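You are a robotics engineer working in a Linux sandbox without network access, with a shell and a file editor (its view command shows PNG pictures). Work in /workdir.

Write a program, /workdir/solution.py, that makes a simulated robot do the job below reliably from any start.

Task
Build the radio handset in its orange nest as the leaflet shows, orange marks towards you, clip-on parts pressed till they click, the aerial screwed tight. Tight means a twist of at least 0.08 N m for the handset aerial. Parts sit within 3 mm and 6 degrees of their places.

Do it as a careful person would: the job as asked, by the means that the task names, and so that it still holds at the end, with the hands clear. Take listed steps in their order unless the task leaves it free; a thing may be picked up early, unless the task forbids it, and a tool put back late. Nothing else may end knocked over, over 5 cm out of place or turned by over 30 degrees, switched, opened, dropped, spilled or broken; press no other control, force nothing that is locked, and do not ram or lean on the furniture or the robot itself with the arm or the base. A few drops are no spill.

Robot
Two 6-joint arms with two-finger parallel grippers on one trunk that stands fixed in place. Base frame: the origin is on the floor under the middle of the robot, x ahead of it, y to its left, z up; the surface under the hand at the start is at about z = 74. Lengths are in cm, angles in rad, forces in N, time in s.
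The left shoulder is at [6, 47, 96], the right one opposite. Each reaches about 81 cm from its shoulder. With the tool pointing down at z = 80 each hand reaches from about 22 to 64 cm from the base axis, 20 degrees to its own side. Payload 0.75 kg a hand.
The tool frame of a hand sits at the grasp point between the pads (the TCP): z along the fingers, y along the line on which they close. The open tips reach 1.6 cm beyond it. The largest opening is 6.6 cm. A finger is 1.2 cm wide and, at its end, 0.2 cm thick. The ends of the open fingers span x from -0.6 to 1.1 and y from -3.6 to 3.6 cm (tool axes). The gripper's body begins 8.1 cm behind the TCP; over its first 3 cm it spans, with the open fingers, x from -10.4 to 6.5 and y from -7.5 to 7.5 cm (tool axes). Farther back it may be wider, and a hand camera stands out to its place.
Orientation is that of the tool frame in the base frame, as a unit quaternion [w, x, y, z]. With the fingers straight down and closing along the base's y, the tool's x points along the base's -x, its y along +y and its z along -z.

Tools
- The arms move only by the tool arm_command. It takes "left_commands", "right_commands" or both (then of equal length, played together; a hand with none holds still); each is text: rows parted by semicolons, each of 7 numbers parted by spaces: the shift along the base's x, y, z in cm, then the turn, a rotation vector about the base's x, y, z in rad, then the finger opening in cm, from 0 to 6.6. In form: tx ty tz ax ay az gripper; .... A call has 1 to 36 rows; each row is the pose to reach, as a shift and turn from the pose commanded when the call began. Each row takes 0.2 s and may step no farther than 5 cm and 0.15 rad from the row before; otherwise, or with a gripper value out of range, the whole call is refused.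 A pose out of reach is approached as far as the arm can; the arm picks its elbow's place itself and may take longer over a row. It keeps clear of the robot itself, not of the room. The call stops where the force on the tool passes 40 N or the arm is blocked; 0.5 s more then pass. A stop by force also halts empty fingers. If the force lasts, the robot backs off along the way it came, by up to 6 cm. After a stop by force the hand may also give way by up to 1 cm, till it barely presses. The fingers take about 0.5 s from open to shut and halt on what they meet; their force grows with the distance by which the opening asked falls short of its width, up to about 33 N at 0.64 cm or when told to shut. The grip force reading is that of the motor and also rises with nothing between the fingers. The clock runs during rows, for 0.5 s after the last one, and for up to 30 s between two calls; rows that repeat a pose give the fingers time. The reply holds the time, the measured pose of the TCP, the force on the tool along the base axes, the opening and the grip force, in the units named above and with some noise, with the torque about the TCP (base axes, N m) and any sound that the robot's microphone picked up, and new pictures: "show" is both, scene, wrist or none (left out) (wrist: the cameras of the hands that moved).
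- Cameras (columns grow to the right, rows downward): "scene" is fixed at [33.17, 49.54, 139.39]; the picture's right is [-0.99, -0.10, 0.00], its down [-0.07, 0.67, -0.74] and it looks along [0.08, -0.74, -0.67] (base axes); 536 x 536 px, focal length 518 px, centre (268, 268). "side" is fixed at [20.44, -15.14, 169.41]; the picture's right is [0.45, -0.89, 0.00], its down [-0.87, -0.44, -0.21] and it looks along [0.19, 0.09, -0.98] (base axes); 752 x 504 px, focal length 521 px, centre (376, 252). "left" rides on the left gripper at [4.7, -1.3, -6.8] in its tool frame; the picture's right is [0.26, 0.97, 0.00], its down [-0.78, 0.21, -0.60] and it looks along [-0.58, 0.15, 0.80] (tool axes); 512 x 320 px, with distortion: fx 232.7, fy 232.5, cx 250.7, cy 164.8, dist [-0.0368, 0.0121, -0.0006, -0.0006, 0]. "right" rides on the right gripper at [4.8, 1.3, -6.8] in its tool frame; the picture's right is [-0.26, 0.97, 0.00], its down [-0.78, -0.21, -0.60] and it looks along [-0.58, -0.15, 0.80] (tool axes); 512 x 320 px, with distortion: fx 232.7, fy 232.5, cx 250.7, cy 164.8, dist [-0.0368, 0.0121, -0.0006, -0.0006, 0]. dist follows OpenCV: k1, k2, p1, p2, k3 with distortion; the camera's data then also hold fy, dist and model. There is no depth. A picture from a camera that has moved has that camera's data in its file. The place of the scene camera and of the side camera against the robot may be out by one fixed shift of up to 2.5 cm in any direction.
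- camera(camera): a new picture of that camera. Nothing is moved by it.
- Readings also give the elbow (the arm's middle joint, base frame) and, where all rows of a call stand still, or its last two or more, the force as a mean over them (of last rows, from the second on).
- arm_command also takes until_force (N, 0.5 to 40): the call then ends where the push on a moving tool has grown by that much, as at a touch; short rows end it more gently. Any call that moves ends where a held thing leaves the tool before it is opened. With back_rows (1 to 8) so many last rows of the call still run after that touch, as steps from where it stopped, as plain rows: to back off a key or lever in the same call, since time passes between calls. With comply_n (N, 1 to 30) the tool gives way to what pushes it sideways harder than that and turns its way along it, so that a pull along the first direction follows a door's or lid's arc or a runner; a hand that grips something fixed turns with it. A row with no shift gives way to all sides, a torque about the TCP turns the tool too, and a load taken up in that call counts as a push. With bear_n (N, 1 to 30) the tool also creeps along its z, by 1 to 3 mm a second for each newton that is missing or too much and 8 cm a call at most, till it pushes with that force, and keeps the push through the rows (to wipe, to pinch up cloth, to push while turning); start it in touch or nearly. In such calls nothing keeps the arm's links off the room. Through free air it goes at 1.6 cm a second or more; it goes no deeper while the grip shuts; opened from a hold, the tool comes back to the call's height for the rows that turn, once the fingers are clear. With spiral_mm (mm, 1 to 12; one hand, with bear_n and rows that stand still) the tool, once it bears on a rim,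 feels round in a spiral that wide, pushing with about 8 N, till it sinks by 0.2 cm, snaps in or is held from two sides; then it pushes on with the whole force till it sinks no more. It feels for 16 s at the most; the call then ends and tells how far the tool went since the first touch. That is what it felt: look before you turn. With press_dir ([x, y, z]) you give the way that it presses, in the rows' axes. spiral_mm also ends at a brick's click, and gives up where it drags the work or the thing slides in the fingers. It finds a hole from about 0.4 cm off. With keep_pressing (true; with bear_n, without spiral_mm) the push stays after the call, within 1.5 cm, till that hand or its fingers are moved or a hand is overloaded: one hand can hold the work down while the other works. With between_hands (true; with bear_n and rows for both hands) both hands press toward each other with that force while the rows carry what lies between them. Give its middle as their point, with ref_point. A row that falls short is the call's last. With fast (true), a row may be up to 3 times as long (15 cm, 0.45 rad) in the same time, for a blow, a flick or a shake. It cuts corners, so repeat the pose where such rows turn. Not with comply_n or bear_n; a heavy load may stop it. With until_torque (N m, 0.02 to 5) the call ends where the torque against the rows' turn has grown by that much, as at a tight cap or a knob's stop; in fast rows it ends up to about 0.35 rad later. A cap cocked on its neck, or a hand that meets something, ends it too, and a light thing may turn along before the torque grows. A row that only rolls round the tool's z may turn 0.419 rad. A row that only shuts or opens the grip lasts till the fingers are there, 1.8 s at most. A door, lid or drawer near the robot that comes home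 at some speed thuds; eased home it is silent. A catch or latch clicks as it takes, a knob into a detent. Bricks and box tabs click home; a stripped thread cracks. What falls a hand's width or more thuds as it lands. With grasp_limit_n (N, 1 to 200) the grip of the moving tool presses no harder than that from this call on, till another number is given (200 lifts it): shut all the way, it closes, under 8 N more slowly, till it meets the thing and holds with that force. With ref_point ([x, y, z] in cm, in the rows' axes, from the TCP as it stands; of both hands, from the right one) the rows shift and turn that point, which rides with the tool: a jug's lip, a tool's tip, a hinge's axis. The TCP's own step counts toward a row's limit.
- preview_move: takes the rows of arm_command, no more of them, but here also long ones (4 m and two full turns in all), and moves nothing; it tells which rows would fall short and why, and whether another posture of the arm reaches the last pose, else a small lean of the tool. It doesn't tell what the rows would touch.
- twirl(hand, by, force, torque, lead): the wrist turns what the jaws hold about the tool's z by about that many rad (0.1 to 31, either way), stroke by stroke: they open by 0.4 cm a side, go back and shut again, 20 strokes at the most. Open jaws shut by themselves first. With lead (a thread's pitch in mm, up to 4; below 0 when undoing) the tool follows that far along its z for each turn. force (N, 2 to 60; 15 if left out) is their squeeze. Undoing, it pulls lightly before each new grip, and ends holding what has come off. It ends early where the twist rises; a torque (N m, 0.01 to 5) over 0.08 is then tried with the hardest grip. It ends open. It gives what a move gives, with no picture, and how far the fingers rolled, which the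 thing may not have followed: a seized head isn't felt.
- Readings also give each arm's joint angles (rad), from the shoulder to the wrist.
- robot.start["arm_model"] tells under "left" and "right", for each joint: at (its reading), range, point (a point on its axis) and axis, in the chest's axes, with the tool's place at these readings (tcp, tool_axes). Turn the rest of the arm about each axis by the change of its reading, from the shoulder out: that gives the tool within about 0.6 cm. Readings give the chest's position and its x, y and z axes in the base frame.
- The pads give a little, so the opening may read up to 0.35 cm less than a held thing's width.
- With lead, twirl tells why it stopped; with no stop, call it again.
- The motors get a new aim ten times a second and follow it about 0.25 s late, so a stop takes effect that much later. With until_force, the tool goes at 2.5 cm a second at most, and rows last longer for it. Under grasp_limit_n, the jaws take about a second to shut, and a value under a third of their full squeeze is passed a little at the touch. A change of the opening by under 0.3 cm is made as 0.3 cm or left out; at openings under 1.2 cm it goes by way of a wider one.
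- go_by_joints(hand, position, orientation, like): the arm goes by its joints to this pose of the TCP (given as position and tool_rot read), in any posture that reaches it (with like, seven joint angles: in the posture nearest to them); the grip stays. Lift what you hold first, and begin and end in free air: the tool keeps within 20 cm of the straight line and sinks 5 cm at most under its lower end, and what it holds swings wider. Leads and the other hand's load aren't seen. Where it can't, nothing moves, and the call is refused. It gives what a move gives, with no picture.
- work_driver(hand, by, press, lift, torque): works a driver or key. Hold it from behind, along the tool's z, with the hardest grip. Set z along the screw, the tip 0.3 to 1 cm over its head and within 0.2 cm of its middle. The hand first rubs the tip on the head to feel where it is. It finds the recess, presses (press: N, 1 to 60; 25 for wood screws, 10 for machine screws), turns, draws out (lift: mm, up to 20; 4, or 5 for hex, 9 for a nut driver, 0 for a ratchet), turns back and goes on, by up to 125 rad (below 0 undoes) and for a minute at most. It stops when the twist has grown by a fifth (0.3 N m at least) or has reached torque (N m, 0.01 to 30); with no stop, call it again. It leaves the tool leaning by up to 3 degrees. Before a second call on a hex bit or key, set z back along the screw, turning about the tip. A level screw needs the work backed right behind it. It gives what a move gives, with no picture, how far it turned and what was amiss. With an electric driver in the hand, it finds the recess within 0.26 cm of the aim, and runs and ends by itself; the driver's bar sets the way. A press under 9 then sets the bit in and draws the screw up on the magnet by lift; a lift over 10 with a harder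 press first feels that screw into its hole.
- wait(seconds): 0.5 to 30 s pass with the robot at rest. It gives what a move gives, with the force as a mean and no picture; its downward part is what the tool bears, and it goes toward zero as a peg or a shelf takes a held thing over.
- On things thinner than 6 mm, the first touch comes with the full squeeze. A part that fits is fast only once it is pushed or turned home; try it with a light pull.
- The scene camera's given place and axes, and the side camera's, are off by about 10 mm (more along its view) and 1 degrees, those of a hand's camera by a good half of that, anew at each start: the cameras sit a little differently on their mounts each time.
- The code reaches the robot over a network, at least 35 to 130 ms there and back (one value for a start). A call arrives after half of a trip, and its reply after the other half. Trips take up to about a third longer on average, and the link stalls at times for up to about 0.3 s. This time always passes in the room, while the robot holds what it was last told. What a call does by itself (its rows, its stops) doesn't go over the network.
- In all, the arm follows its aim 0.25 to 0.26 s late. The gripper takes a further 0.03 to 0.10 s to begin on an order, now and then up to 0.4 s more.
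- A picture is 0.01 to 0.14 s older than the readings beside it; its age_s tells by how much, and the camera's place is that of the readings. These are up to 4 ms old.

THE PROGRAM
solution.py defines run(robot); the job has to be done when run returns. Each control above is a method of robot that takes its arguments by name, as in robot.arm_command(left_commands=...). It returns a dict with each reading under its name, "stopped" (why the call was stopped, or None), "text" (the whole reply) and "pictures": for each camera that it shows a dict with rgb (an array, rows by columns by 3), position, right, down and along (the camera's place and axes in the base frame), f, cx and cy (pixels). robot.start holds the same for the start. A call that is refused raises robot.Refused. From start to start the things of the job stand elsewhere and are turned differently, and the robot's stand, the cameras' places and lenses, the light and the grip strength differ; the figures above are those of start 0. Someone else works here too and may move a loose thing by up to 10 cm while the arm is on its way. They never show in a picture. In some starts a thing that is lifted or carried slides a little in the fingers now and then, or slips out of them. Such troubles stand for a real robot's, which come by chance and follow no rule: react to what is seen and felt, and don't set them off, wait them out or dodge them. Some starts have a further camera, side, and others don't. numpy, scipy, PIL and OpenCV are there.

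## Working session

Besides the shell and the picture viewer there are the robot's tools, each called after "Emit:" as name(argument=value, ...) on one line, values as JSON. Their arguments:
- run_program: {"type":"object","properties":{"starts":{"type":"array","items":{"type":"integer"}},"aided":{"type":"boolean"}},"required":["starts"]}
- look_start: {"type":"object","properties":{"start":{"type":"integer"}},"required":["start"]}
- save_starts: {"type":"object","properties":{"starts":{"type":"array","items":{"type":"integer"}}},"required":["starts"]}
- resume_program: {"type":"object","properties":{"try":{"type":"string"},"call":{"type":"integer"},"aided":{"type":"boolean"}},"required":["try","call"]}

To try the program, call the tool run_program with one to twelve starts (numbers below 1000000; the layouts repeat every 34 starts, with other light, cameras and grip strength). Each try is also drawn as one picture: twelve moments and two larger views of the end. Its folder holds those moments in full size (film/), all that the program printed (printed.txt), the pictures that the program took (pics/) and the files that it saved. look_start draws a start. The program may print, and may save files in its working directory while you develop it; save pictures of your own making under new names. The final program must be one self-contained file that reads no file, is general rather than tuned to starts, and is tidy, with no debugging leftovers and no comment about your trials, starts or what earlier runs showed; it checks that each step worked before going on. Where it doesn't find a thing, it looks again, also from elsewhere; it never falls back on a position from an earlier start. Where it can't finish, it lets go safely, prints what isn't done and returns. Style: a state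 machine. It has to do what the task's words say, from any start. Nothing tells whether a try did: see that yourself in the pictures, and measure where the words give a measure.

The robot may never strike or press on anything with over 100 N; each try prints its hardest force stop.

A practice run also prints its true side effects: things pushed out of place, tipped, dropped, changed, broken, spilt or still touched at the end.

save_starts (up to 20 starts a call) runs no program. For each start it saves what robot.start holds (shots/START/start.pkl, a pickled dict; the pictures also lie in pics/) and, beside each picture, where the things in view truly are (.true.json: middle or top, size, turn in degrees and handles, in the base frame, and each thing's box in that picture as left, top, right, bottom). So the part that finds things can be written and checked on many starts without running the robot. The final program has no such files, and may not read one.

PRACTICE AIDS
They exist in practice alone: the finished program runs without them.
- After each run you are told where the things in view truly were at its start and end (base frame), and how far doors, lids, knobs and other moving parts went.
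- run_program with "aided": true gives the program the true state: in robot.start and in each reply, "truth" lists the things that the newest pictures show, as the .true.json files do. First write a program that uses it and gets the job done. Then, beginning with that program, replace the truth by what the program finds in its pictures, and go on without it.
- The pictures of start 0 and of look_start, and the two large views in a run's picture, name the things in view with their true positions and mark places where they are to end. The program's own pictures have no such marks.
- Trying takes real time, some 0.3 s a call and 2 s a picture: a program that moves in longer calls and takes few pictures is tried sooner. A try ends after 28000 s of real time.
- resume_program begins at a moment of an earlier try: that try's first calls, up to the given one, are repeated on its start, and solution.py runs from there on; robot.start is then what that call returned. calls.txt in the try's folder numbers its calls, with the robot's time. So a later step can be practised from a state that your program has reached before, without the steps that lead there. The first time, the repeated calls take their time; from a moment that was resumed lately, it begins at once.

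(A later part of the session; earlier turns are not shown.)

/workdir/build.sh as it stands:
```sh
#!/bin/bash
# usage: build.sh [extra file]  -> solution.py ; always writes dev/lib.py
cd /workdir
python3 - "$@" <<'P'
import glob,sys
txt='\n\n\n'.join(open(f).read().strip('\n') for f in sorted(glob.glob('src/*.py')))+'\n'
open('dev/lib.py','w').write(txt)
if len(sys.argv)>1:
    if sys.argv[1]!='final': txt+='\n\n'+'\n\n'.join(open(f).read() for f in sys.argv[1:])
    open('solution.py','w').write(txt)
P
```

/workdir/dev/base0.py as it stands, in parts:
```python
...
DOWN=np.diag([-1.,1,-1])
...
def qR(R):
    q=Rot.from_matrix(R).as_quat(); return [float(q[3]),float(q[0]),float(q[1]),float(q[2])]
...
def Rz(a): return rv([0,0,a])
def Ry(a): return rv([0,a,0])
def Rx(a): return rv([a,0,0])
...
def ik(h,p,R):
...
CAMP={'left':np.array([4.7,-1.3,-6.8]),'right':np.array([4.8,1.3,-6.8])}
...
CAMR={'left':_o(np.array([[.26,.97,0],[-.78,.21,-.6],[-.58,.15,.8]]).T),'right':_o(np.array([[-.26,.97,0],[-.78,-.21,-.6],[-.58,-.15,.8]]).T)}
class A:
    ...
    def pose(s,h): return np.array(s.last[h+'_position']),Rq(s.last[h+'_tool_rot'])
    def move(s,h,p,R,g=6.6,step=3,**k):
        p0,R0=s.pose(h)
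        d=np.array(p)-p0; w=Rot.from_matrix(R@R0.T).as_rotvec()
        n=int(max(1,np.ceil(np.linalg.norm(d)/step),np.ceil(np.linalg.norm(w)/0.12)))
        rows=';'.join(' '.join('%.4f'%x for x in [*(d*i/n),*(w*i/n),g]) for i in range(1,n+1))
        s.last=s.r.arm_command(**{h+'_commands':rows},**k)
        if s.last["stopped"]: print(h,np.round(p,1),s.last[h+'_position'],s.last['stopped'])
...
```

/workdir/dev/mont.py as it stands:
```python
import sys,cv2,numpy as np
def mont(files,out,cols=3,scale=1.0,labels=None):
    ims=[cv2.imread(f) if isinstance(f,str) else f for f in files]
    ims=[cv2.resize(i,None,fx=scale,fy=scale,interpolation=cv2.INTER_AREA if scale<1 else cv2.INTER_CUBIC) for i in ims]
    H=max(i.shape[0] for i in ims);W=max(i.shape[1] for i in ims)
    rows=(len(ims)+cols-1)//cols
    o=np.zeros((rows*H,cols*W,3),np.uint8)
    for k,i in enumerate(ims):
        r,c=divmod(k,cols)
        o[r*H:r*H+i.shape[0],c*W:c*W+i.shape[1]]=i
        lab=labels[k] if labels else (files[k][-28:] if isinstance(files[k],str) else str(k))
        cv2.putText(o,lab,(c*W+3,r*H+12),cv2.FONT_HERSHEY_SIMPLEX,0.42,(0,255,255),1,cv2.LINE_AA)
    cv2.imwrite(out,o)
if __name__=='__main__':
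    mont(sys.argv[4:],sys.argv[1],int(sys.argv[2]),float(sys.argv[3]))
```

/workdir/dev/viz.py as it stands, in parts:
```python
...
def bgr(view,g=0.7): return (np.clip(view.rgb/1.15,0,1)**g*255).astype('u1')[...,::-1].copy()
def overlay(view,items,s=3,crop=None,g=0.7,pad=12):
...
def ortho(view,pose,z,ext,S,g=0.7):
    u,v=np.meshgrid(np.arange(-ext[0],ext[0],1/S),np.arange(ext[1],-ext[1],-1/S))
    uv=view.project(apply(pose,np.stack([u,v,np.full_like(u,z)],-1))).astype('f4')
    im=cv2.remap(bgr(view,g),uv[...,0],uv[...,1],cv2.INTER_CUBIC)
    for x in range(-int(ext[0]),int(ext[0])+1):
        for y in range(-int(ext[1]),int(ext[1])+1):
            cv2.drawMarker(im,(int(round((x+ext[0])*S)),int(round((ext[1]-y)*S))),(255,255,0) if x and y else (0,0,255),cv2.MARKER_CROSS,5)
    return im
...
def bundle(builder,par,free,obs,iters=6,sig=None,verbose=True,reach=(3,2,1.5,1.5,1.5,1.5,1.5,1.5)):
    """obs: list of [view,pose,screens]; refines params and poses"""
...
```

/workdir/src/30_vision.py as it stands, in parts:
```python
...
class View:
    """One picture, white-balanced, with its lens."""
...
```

View /workdir/tmp/m2.png

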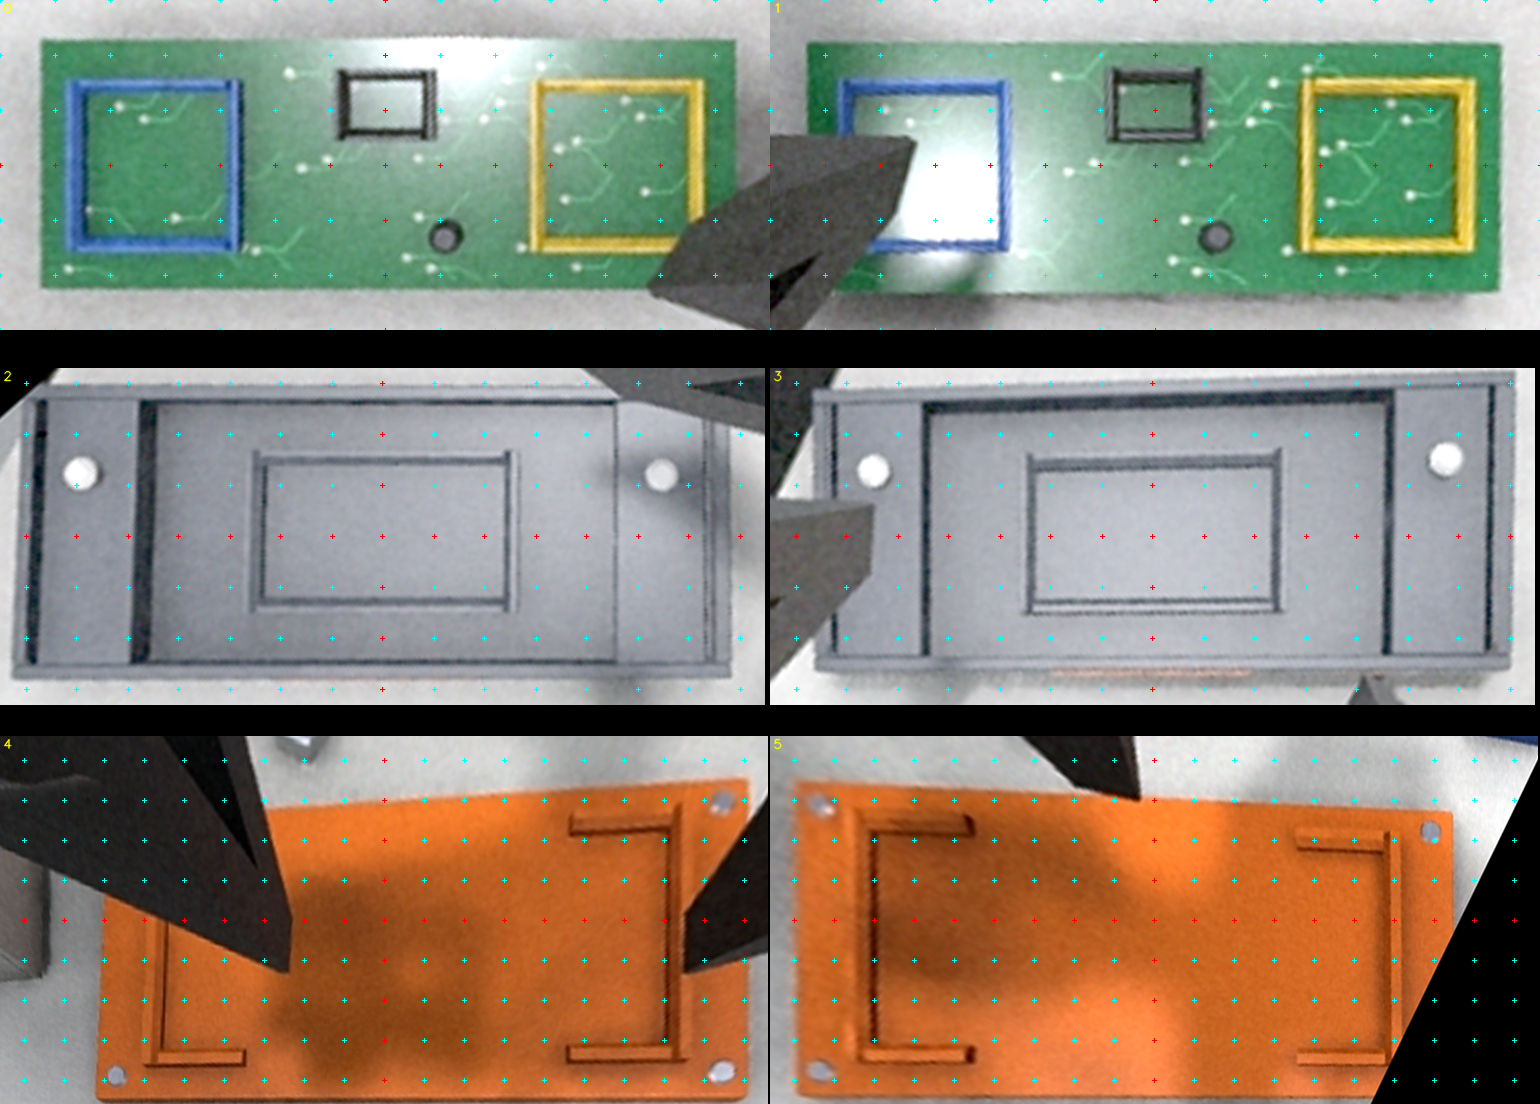

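```bash
cd /workdir
cat > solution.py <<'E'
import sys,time,pickle; sys.path.insert(0,'/workdir/dev')
from base0 import *
def run(robot):
    a=A(robot); t0=time.time(); print('T0',t0)
    T={t['name']:t for t in robot.start['truth']}
    log=[];mot=[]
    def slim(r): return {k:v for k,v in r.items() if k not in('pictures','truth')}
    def shot(h,name):
        r=robot.camera(camera=h); log.append((name,h,r['pictures'][h],slim(a.last),r.get('truth')))
    tg={n:np.array(t['centre']) for n,t in T.items()}
    if abs(tg['handset case'][0]-34.2)<0.2:
        h='right'
        a.last=robot.go_by_joints(hand='left',position=[25,35,105],orientation=qR(DOWN))
        for nm,yaws in (('radio crystal',(0,.85,1.7,2.4,-.7,-1.5,-2.3)),('blue stick unit',(0,1.5,-1.5,2.8)),('nine-volt battery',(-2.4,-.8,.7)),('green power button',(0,2.9)),('handset aerial',(0,-.8,.8))):
            for yaw in yaws:
                tilt=0 if nm!='handset aerial' else -0.2
                R=Rz(yaw)@Ry(tilt)@DOWN
                d=CAMR[h]@np.array([0,0.05,1]); d/=np.linalg.norm(d)
                dist=9.5
                for k in range(60):
                    p=tg[nm]-R@(CAMP[h]+d*dist)
                    pts=p+np.array([[0,3.6,1.6],[0,-3.6,1.6]])@R.T
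                    if pts[:,2].min()>(77.8 if nm!='handset aerial' else 84): break
                    dist+=0.2
                q,dd=ik(h,p+[0,0,5],R)
                if q is None or dd>59.5 or abs(q[6])>3: print('skip',nm,yaw);continue
                cur,_=a.pose(h)
                a.move(h,cur+[0,0,5 if nm!='handset aerial' else 7],a.pose(h)[1])
                a.last=robot.go_by_joints(hand=h,position=(p+[0,0,5]).tolist(),orientation=qR(R),like=q.tolist())
                a.move(h,p+[0,0,0.3],R)
                shot(h,nm)
    else:
        for h,s in (('left',1),('right',-1)):
            a.last=robot.go_by_joints(hand=h,position=[45 if s>0 else 35,s*30,90],orientation=qR(Ry(.3)@DOWN))
            for g in (6.6,5,3.5,2,1,0):
                a.last=robot.arm_command(**{h+'_commands':';'.join(['0 0 0 0 0 0 %f'%g]*3)}); shot(h,'finger')
            a.last=robot.arm_command(**{h+'_commands':';'.join(['0 0 0 0 0 0 6.6']*3)})
        h='right';p=np.array([42.,-8,86]);R=Rx(.2)@DOWN
        a.last=robot.go_by_joints(hand=h,position=p.tolist(),orientation=qR(R));mot.append((p.copy(),R,slim(a.last)))
        def st(d,n=1,hold=0):
            nonlocal p
            rows=[' '.join('%.4f'%x for x in [*(np.array(d)*min(i,n)/n),0,0,0,6.6]) for i in range(1,n+1+hold)]
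            a.last=robot.arm_command(right_commands=';'.join(rows));p=p+d;mot.append((p.copy(),R,slim(a.last)))
        for k in range(3): st([0,0,0],1,4)
        for ax in range(3):
            e=np.eye(3)[ax]
            for s,n in ((1,6),(-1,12),(1,6)):
                for k in range(n): st(e*s*0.2)
            st(e*0,1,8)
        for ax in range(3):
            e=np.eye(3)[ax]
            st(e*3,2);st(e*0,1,4);st(-e*3,2);st(e*0,1,4);st(-e*3,8);st(e*3,8)
        a.last=robot.wait(seconds=10);mot.append((p.copy(),R,slim(a.last)))
    pickle.dump((log,mot),open('log.pkl','wb'))
    print(time.time()-t0,len(log),len(mot))
E
```

```text
(no output)
```

Emit:
run_program(starts=[1,21], aided=true)

```text
start 1: the program ran to its end; ended at 79 s after 73 calls; force stops 0; side effects: none; picture: runs/007_start1/film.png
truly, at the start (base frame, cm): handset case middle [34.2, 0.8, 74.8], turned -108.0 degrees; nine-volt battery middle [45.4, -33.3, 74.8], turned -144.0 degrees; circuit board middle [45.5, 15.8, 74.8], turned -108.0 degrees; radio crystal middle [38.5, -17.0, 74.4], turned 138.0 degrees; green power button middle [36.5, -12.7, 74.6], turned 180.0 degrees; blue stick unit middle [30.4, -29.2, 75.3], turned -85.0 degrees; yellow stick unit middle [37.0, -29.4, 75.3], turned -155.0 degrees; handset cover middle [58.0, -9.1, 76.0], turned -88.0 degrees; handset aerial middle [51.0, -24.9, 78.5], turned -107.0 degrees; red lamp lens middle [57.2, 3.9, 74.7], turned -132.0 degrees; blue thumb cap middle [56.2, -20.5, 74.7], turned 14.0 degrees; yellow thumb cap middle [52.5, -11.4, 74.7], turned -165.0 degrees; new white gear middle [40.2, 30.5, 75.1], turned -90.0 degrees; green gear middle [47.2, 40.9, 76.2], turned -90.0 degrees;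 handset leaflet middle [76.8, -6.6, 87.3], turned -98.0 degrees
truly, at the end (base frame, cm): handset case middle [34.2, 0.8, 74.8], turned -108.0 degrees; nine-volt battery middle [45.4, -33.3, 74.8], turned -144.0 degrees; circuit board middle [45.5, 15.8, 74.8], turned -108.0 degrees; radio crystal middle [38.5, -17.0, 74.4], turned 138.0 degrees; green power button middle [36.5, -12.7, 74.6], turned 180.0 degrees; blue stick unit middle [30.4, -29.2, 75.3], turned -85.0 degrees; yellow stick unit middle [37.0, -29.4, 75.3], turned -155.0 degrees; handset cover middle [58.0, -9.1, 76.0], turned -88.0 degrees; handset aerial middle [51.0, -24.9, 78.5], turned -107.0 degrees; red lamp lens middle [57.2, 3.9, 74.7], turned -132.0 degrees; blue thumb cap middle [56.2, -20.5, 74.7], turned 14.0 degrees; yellow thumb cap middle [52.5, -11.4, 74.7], turned -165.0 degrees; new white gear middle [40.2, 30.5, 75.1], turned -90.0 degrees; red thumb nut middle [47.2, 47.0, 80.3], turned -90.0 degrees; clear bridge middle [47.2, 47.0, 79.1], turned -90.0 degrees; green gear middle [47.2, 40.9, 76.2], turned -90.0 degrees
T0 1798364360.1647518
skip radio crystal -2.3
76.57161402702332 18 0

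start 21: the program ran to its end; ended at 135 s after 126 calls; force stops 0; side effects: none; picture: runs/007_start21/film.png
truly, at the start (base frame, cm): handset case middle [28.1, -2.7, 74.8], turned 28.0 degrees; nine-volt battery middle [47.3, -23.2, 74.8], turned 122.0 degrees; circuit board middle [46.3, 24.1, 74.8], turned 34.0 degrees; radio crystal middle [48.6, 0.2, 74.4], turned 150.0 degrees; green power button middle [36.4, 18.4, 74.6], turned -3.0 degrees; blue stick unit middle [50.3, -14.1, 75.3], turned -8.0 degrees; yellow stick unit middle [37.5, -31.6, 75.3], turned -149.0 degrees; handset cover middle [48.2, 11.7, 76.0], turned -177.0 degrees; handset aerial middle [54.0, -22.7, 78.5], turned -89.0 degrees; red lamp lens middle [36.1, -20.0, 74.7], turned 121.0 degrees; blue thumb cap middle [62.5, -24.5, 74.7], turned 137.0 degrees; yellow thumb cap middle [29.6, -20.1, 74.7], turned 112.0 degrees; handset leaflet middle [69.1, -0.1, 87.3], turned -90.0 degrees; new white gear middle [35.2, 35.5, 75.1], turned -90.0 degrees
truly, at the end (base frame, cm): handset case middle [28.1, -2.7, 74.8], turned 28.0 degrees; nine-volt battery middle [47.3, -23.2, 74.8], turned 122.0 degrees; circuit board middle [46.3, 24.1, 74.8], turned 34.0 degrees; radio crystal middle [48.6, 0.2, 74.4], turned 150.0 degrees; green power button middle [36.4, 18.4, 74.6], turned -3.0 degrees; blue stick unit middle [50.3, -14.1, 75.3], turned -8.0 degrees; yellow stick unit middle [37.5, -31.6, 75.3], turned -149.0 degrees; handset cover middle [48.2, 11.7, 76.0], turned -177.0 degrees; handset aerial middle [54.0, -22.7, 78.5], turned -89.0 degrees; red lamp lens middle [36.1, -20.0, 74.7], turned 121.0 degrees; blue thumb cap middle [62.5, -24.5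, 74.7], turned 137.0 degrees; yellow thumb cap middle [29.6, -20.1, 74.7], turned 112.0 degrees; new white gear middle [35.2, 35.5, 75.1], turned -90.0 degrees; green gear middle [42.2, 45.9, 76.2], turned -90.0 degrees; orange gear middle [42.2, 49.2, 75.9], turned -90.0 degrees; red thumb nut middle [42.2, 52.0, 80.3], turned -90.0 degrees
T0 1798364360.5973892
108.97458791732788 12 98
```

```bash
cd /workdir/dev; python3 - <<'E'
from viz import *
import base0 as b
log,mot=pickle.load(open('../runs/007_start21/log.pkl','rb'))
for k,(p,R,r) in enumerate(mot):
    qc,_=b.ik('right',p,R);qm=np.array(r['right_joint angles'])
    if k<34 or k>=54: print(k,'%.1f'%r['t'],p,np.array(r['right_position'])-p,((qm-qc)*1000).round(0)[[0,1,3,4,5,6]],r['right_wrist_force'])
print(mot[-1][2]['text'])
mont([bgr(View(l[2]),.5) for l in log[6:]],'../tmp/m.png',3,1.0,[str(l[3][l[1]+'_width']) for l in log[6:]])
log,mot=pickle.load(open('../runs/007_start1/log.pkl','rb'))
mont([bgr(View(l[2]),.8)[100:240,180:320] for l in log[:15]]+[bgr(View(l[2]),.5)[60:320:2,120:380:2] for l in log[15:]],'../tmp/m2.png',6,2.0)
E
```

```text
0 25.2 [42. -8. 86.] [-0.49 -0.6  -1.03] [ -2.   8.  18.   1.   9. -14.] [-7.3, -8.7, 1.0]
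1 26.8 [42. -8. 86.] [-0.42 -0.51 -1.05] [ -2.  12.  14.   1.   6. -11.] [-7.5, -8.2, 1.3]
2 28.4 [42. -8. 86.] [-0.4  -0.49 -1.04] [ -2.  12.  14.   1.   6. -11.] [-6.6, -7.2, 0.9]
3 30.0 [42. -8. 86.] [-0.38 -0.47 -1.03] [ -2.  12.  12.   1.   6. -11.] [-5.3, -6.8, 1.8]
4 30.8 [42.2 -8.  86. ] [-0.53 -0.4  -1.04] [ 1. 10. 18.  1.  1. -9.] [-8.6, -7.8, 0.4]
5 31.6 [42.4 -8.  86. ] [-0.64 -0.32 -1.06] [ 4. 10. 19.  1.  0. -6.] [-9.3, -8.2, 0.7]
6 32.4 [42.6 -8.  86. ] [-0.65 -0.28 -0.95] [ 4.  8. 17.  1.  3. -4.] [-9.3, -7.8, 0.6]
7 33.2 [42.8 -8.  86. ] [-0.66 -0.25 -0.95] [ 5.  8. 16.  1.  3. -2.] [-9.8, -8.4, 1.6]
8 34.0 [43. -8. 86.] [-0.62 -0.33 -0.95] [ 3.  7. 18.  1.  3. -0.] [-9.9, -8.2, -0.5]
9 34.8 [43.2 -8.  86. ] [-0.66 -0.28 -0.99] [ 4.  9. 17.  1.  3.  1.] [-9.7, -7.7, 0.5]
10 35.6 [43. -8. 86.] [-0.44 -0.27 -1.02] [ 1. 16.  6.  1.  8. -1.] [-3.3, -2.8, 1.4]
11 36.4 [42.8 -8.  86. ] [-0.17 -0.24 -1.07] [-2. 21. -1.  1.  5. -3.] [4.4, 4.2, 0.6]
12 37.2 [42.6 -8.  86. ] [-0.13 -0.4  -1.35] [-5. 26.  0.  1.  7. -5.] [5.3, 5.2, 0.0]
13 38.1 [42.4 -8.  86. ] [-0.04 -0.48 -1.57] [-7. 31. -2.  1.  5. -7.] [8.7, 6.9, -1.0]
14 39.0 [42.2 -8.  86. ] [-0.02 -0.57 -1.76] [ -8.  34.  -3.   1.   6. -10.] [9.7, 8.6, -1.0]
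15 39.7 [42. -8. 86.] [-0.05 -0.55 -1.94] [ -8.  38.  -3.   1.   7. -11.] [10.8, 9.1, -2.8]
16 40.5 [41.8 -8.  86. ] [-0.06 -0.53 -1.96] [ -7.  38.  -4.   1.   6. -11.] [9.7, 8.5, -2.4]
17 41.4 [41.6 -8.  86. ] [-0.05 -0.54 -1.86] [ -7.  37.  -3.   1.   8. -11.] [10.9, 8.4, -2.8]
18 42.1 [41.4 -8.  86. ] [-0.12 -0.55 -1.86] [ -7.  37.  -1.   1.   7. -10.] [9.5, 9.2, -2.5]
19 43.0 [41.2 -8.  86. ] [-0.08 -0.55 -1.87] [ -6.  38.  -4.   2.   8. -11.] [9.9, 8.9, -2.7]
20 43.9 [41. -8. 86.] [-0.13 -0.5  -1.84] [-6. 38. -2.  2.  6. -9.] [10.1, 9.3, -3.2]
21 44.6 [40.8 -8.  86. ] [-0.09 -0.55 -1.95] [ -7.  37.   0.   2.   3. -10.] [10.3, 8.3, -3.5]
22 45.5 [41. -8. 86.] [-0.33 -0.53 -1.94] [-2. 32.  9.  2.  1. -8.] [1.7, 2.0, -2.7]
23 46.3 [41.2 -8.  86. ] [-0.6  -0.57 -1.9 ] [ 1. 27. 17.  2.  1. -6.] [-2.6, -3.2, -4.3]
24 47.1 [41.4 -8.  86. ] [-0.72 -0.46 -1.72] [ 4. 23. 18.  1.  2. -1.] [-4.5, -3.6, -1.6]
25 47.9 [41.6 -8.  86. ] [-0.74 -0.37 -1.49] [ 5. 18. 18.  1.  1.  1.] [-7.0, -5.1, -0.7]
26 48.7 [41.8 -8.  86. ] [-0.7  -0.32 -1.23] [ 5. 13. 17.  1.  3.  1.] [-7.9, -6.0, 0.5]
27 49.5 [42. -8. 86.] [-0.64 -0.27 -1.04] [ 5. 10. 16.  1.  2.  0.] [-9.5, -7.6, 0.4]
28 51.9 [42. -8. 86.] [-0.6  -0.26 -1.02] [ 5. 10. 14.  1.  2.  0.] [-8.7, -6.9, 1.2]
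29 52.7 [42.  -7.8 86. ] [-0.51 -0.4  -1.04] [ 2. 10. 17.  2.  0. -3.] [-9.5, -8.3, 0.1]
30 53.5 [42.  -7.6 86. ] [-0.43 -0.47 -1.05] [-0. 10. 17.  3.  0. -7.] [-9.1, -8.8, 1.0]
31 54.3 [42.  -7.4 86. ] [-0.32 -0.59 -1.05] [ -3.  10.  19.   4.   1. -11.] [-8.3, -9.6, 0.5]
32 55.1 [42.  -7.2 86. ] [-0.25 -0.65 -1.03] [-6.  8. 17.  2.  0. -9.] [-8.9, -10.0, -0.1]
33 55.9 [42. -7. 86.] [-0.2  -0.67 -1.05] [ -8.  11.  17.   3.   1. -11.] [-7.9, -9.7, 1.1]
54 74.4 [42.  -8.  86.2] [-0.3  -0.6  -1.22] [ -6.  15.  16.   4.   1. -10.] [-6.6, -7.6, -0.4]
55 75.2 [42.  -8.  86.4] [-0.33 -0.6  -1.38] [ -6.  18.  16.   2.   1. -11.] [-6.3, -6.9, 0.3]
56 76.0 [42.  -8.  86.6] [-0.37 -0.64 -1.57] [ -6.  20.  18.   3.  -1. -12.] [-4.4, -6.6, -2.1]
57 76.8 [42.  -8.  86.8] [-0.32 -0.61 -1.56] [ -4.  23.  14.   3.   3. -10.] [-4.4, -5.6, -1.4]
58 77.6 [42. -8. 87.] [-0.36 -0.64 -1.76] [ -4.  26.  16.   4.  -0. -11.] [-2.5, -2.6, -3.5]
59 78.4 [42.  -8.  87.2] [-0.42 -0.68 -1.91] [ -4.  28.  17.   2.   4. -10.] [-3.4, -3.0, -4.2]
60 79.2 [42. -8. 87.] [-0.39 -0.62 -1.68] [-4. 24. 12.  2.  5. -9.] [0.2, -0.8, -1.8]
61 80.0 [42.  -8.  86.8] [-0.34 -0.58 -1.46] [-4. 21. 10.  1.  8. -8.] [-1.5, -1.8, -0.8]
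62 80.8 [42.  -8.  86.6] [-0.23 -0.52 -1.25] [-4. 18.  7.  1.  8. -8.] [1.2, -0.3, 0.3]
63 81.6 [42.  -8.  86.4] [-0.14 -0.44 -1.03] [-4. 16.  5.  0.  6. -7.] [0.2, 0.4, 2.1]
64 82.4 [42.  -8.  86.2] [-0.05 -0.35 -0.83] [-4. 13.  2. -0.  4. -6.] [2.1, 2.2, 2.4]
65 83.2 [42. -8. 86.] [-0.03 -0.34 -0.69] [-4. 12. -0. -1.  7. -5.] [-1.9, -1.4, 2.8]
66 84.0 [42.  -8.  85.8] [-0.03 -0.36 -0.6 ] [-4. 10.  2. -1.  5. -4.] [1.9, 1.8, 2.2]
67 84.8 [42.  -8.  85.6] [-0.01 -0.31 -0.52] [-4.  9.  0. -2.  7. -3.] [1.1, 0.8, 2.2]
68 85.6 [42.  -8.  85.4] [ 0.   -0.29 -0.47] [-4.  9.  0. -0.  7. -2.] [1.4, 0.9, 3.3]
69 86.4 [42.  -8.  85.2] [ 0.01 -0.27 -0.48] [-4. 10. -2. -1.  5. -1.] [0.8, 1.4, 3.0]
70 87.2 [42. -8. 85.] [ 0.04 -0.25 -0.5 ] [-4. 11. -2. -1.  7.  0.] [1.3, 0.9, 2.6]
71 88.0 [42.  -8.  84.8] [ 0.03 -0.28 -0.58] [-4. 11. -2. -2.  7.  1.] [0.6, 0.3, 3.3]
72 88.8 [42. -8. 85.] [ 0.01 -0.29 -0.8 ] [-4. 14. -0.  1.  3.  0.] [0.3, 0.2, 2.0]
73 89.6 [42.  -8.  85.2] [-0.06 -0.33 -1.02] [-4. 16.  2.  1.  2. -1.] [1.8, 1.7, 0.6]
74 90.4 [42.  -8.  85.4] [-0.15 -0.39 -1.22] [-4. 19.  4.  2.  2. -2.] [1.4, 1.9, -0.3]
75 91.2 [42.  -8.  85.6] [-0.23 -0.45 -1.44] [-4. 22.  6.  2.  2. -3.] [2.4, 1.3, -0.8]
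76 92.0 [42.  -8.  85.8] [-0.31 -0.48 -1.62] [-4. 25.  9.  3.  2. -4.] [0.0, -1.1, -1.4]
77 92.8 [42. -8. 86.] [-0.39 -0.56 -1.83] [-4. 27. 11.  3.  2. -5.] [-0.5, 0.2, -2.2]
78 95.2 [42. -8. 86.] [-0.37 -0.54 -1.78] [-4. 27. 11.  3.  2. -5.] [0.5, 1.4, -3.3]
79 96.2 [45. -8. 86.] [-0.62 -0.32 -0.97] [ 3.  6. 18.  1.  3.  4.] [-9.7, -8.0, 0.1]
80 97.8 [45. -8. 86.] [-0.57 -0.29 -0.96] [ 3. 10. 15.  1.  3.  2.] [-9.8, -9.1, 0.5]
81 98.8 [42. -8. 86.] [-0.19 -0.44 -1.95] [ -4.  38.  -3.   1.   7. -12.] [10.7, 8.8, -2.3]
82 100.4 [42. -8. 86.] [-0.23 -0.47 -1.95] [ -4.  36.  -0.   1.   6. -12.] [10.8, 8.6, -2.2]
83 102.6 [39. -8. 86.] [-0.13 -0.48 -1.78] [ -5.  34.  -1.   3.   5. -12.] [9.2, 8.8, -2.3]
84 105.0 [42. -8. 86.] [-0.65 -0.32 -1.04] [ 3.  8. 19.  1. -0.  0.] [-9.6, -8.3, 0.9]
85 106.0 [42. -5. 86.] [-0.34 -0.62 -1.06] [ -5.   7.  20.   4.   1. -10.] [-9.7, -9.8, 0.5]
86 107.6 [42. -5. 86.] [-0.26 -0.55 -1.02] [ -5.  10.  15.   2.   5. -10.] [-8.9, -9.9, 0.8]
87 108.7 [42. -8. 86.] [-0.37 -0.28 -1.99] [ 1. 38. -2. -1.  6.  2.] [8.7, 9.7, -2.1]
88 110.2 [42. -8. 86.] [-0.4  -0.31 -1.99] [ 1. 36. -0. -1.  4.  0.] [9.1, 9.6, -2.5]
89 112.5 [ 42. -11.  86.] [-0.52 -0.16 -1.8 ] [ 4. 36. -1. -0.  6.  2.] [8.6, 7.8, -1.7]
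90 114.7 [42. -8. 86.] [-0.27 -0.6  -0.97] [ -6.   8.  16.   3.   4. -11.] [-7.7, -8.5, 1.0]
91 115.7 [42. -8. 89.] [-0.39 -0.74 -2.42] [-6. 35. 19.  3. -3. -9.] [0.1, -0.8, -4.9]
92 117.3 [42. -8. 89.] [-0.37 -0.67 -2.26] [-6. 33. 16.  3.  0. -9.] [0.2, -1.1, -4.7]
93 118.3 [42. -8. 86.] [ 0.07 -0.29 -0.5 ] [-6. 10. -3. -3.  9.  3.] [1.3, 0.8, 3.6]
94 119.9 [42. -8. 86.] [ 0.04 -0.31 -0.57] [-4. 12. -2. -1.  7.  3.] [1.3, 0.8, 3.6]
95 122.1 [42. -8. 83.] [ 0.05 -0.27 -0.43] [-4. 10. -4. -1. 10.  3.] [2.2, 0.1, 3.1]
96 124.3 [42. -8. 86.] [-0.57 -0.78 -2.41] [ -4.  34.  19.   3.  -0. -12.] [0.8, -0.9, -4.1]
97 134.9 [42. -8. 86.] [-0.44 -0.62 -2.05] [ -4.  31.  12.   3.   2. -11.] [-0.8, 0.2, -3.2]
t: 134.9
left_position: [44.66, 30.16, 88.64]
left_tool_rot: [-0.163, -0.002, 0.987, 0.005]
left_wrist_force: [0.0, 0.4, 0.7]
left_mean force: [-0.04, 0.01, 0.02]
left_ft_torque: [0.02, -0.04, -0.01]
left_width: 6.6
left_gripper_force: 0.0
left_joint angles: [0.361, 0.534, 0.0, 1.421, 0.106, 1.499, 0.342]
left_elbow: [25.11, 39.8, 118.81]
right_position: [41.56, -8.62, 83.95]
right_tool_rot: [-0.016, -0.001, 0.996, 0.084]
right_wrist_force: [-0.8, 0.2, -3.2]
right_mean force: [0.03, -0.53, -4.47]
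right_ft_torque: [0.14, -0.02, 0.09]
right_width: 6.6
right_gripper_force: 0.0
right_joint angles: [0.768, 0.658, 0.0, 1.34, 0.168, 1.054, 0.689]
right_elbow: [22.59, -31.01, 116.1]
chest position: [0.01, 0.0, 96.01]
chest axes: [[1.0, 0.0, 0.0], [0.0, 1.0, 0.0], [0.0, 0.0, 1.0]]
```

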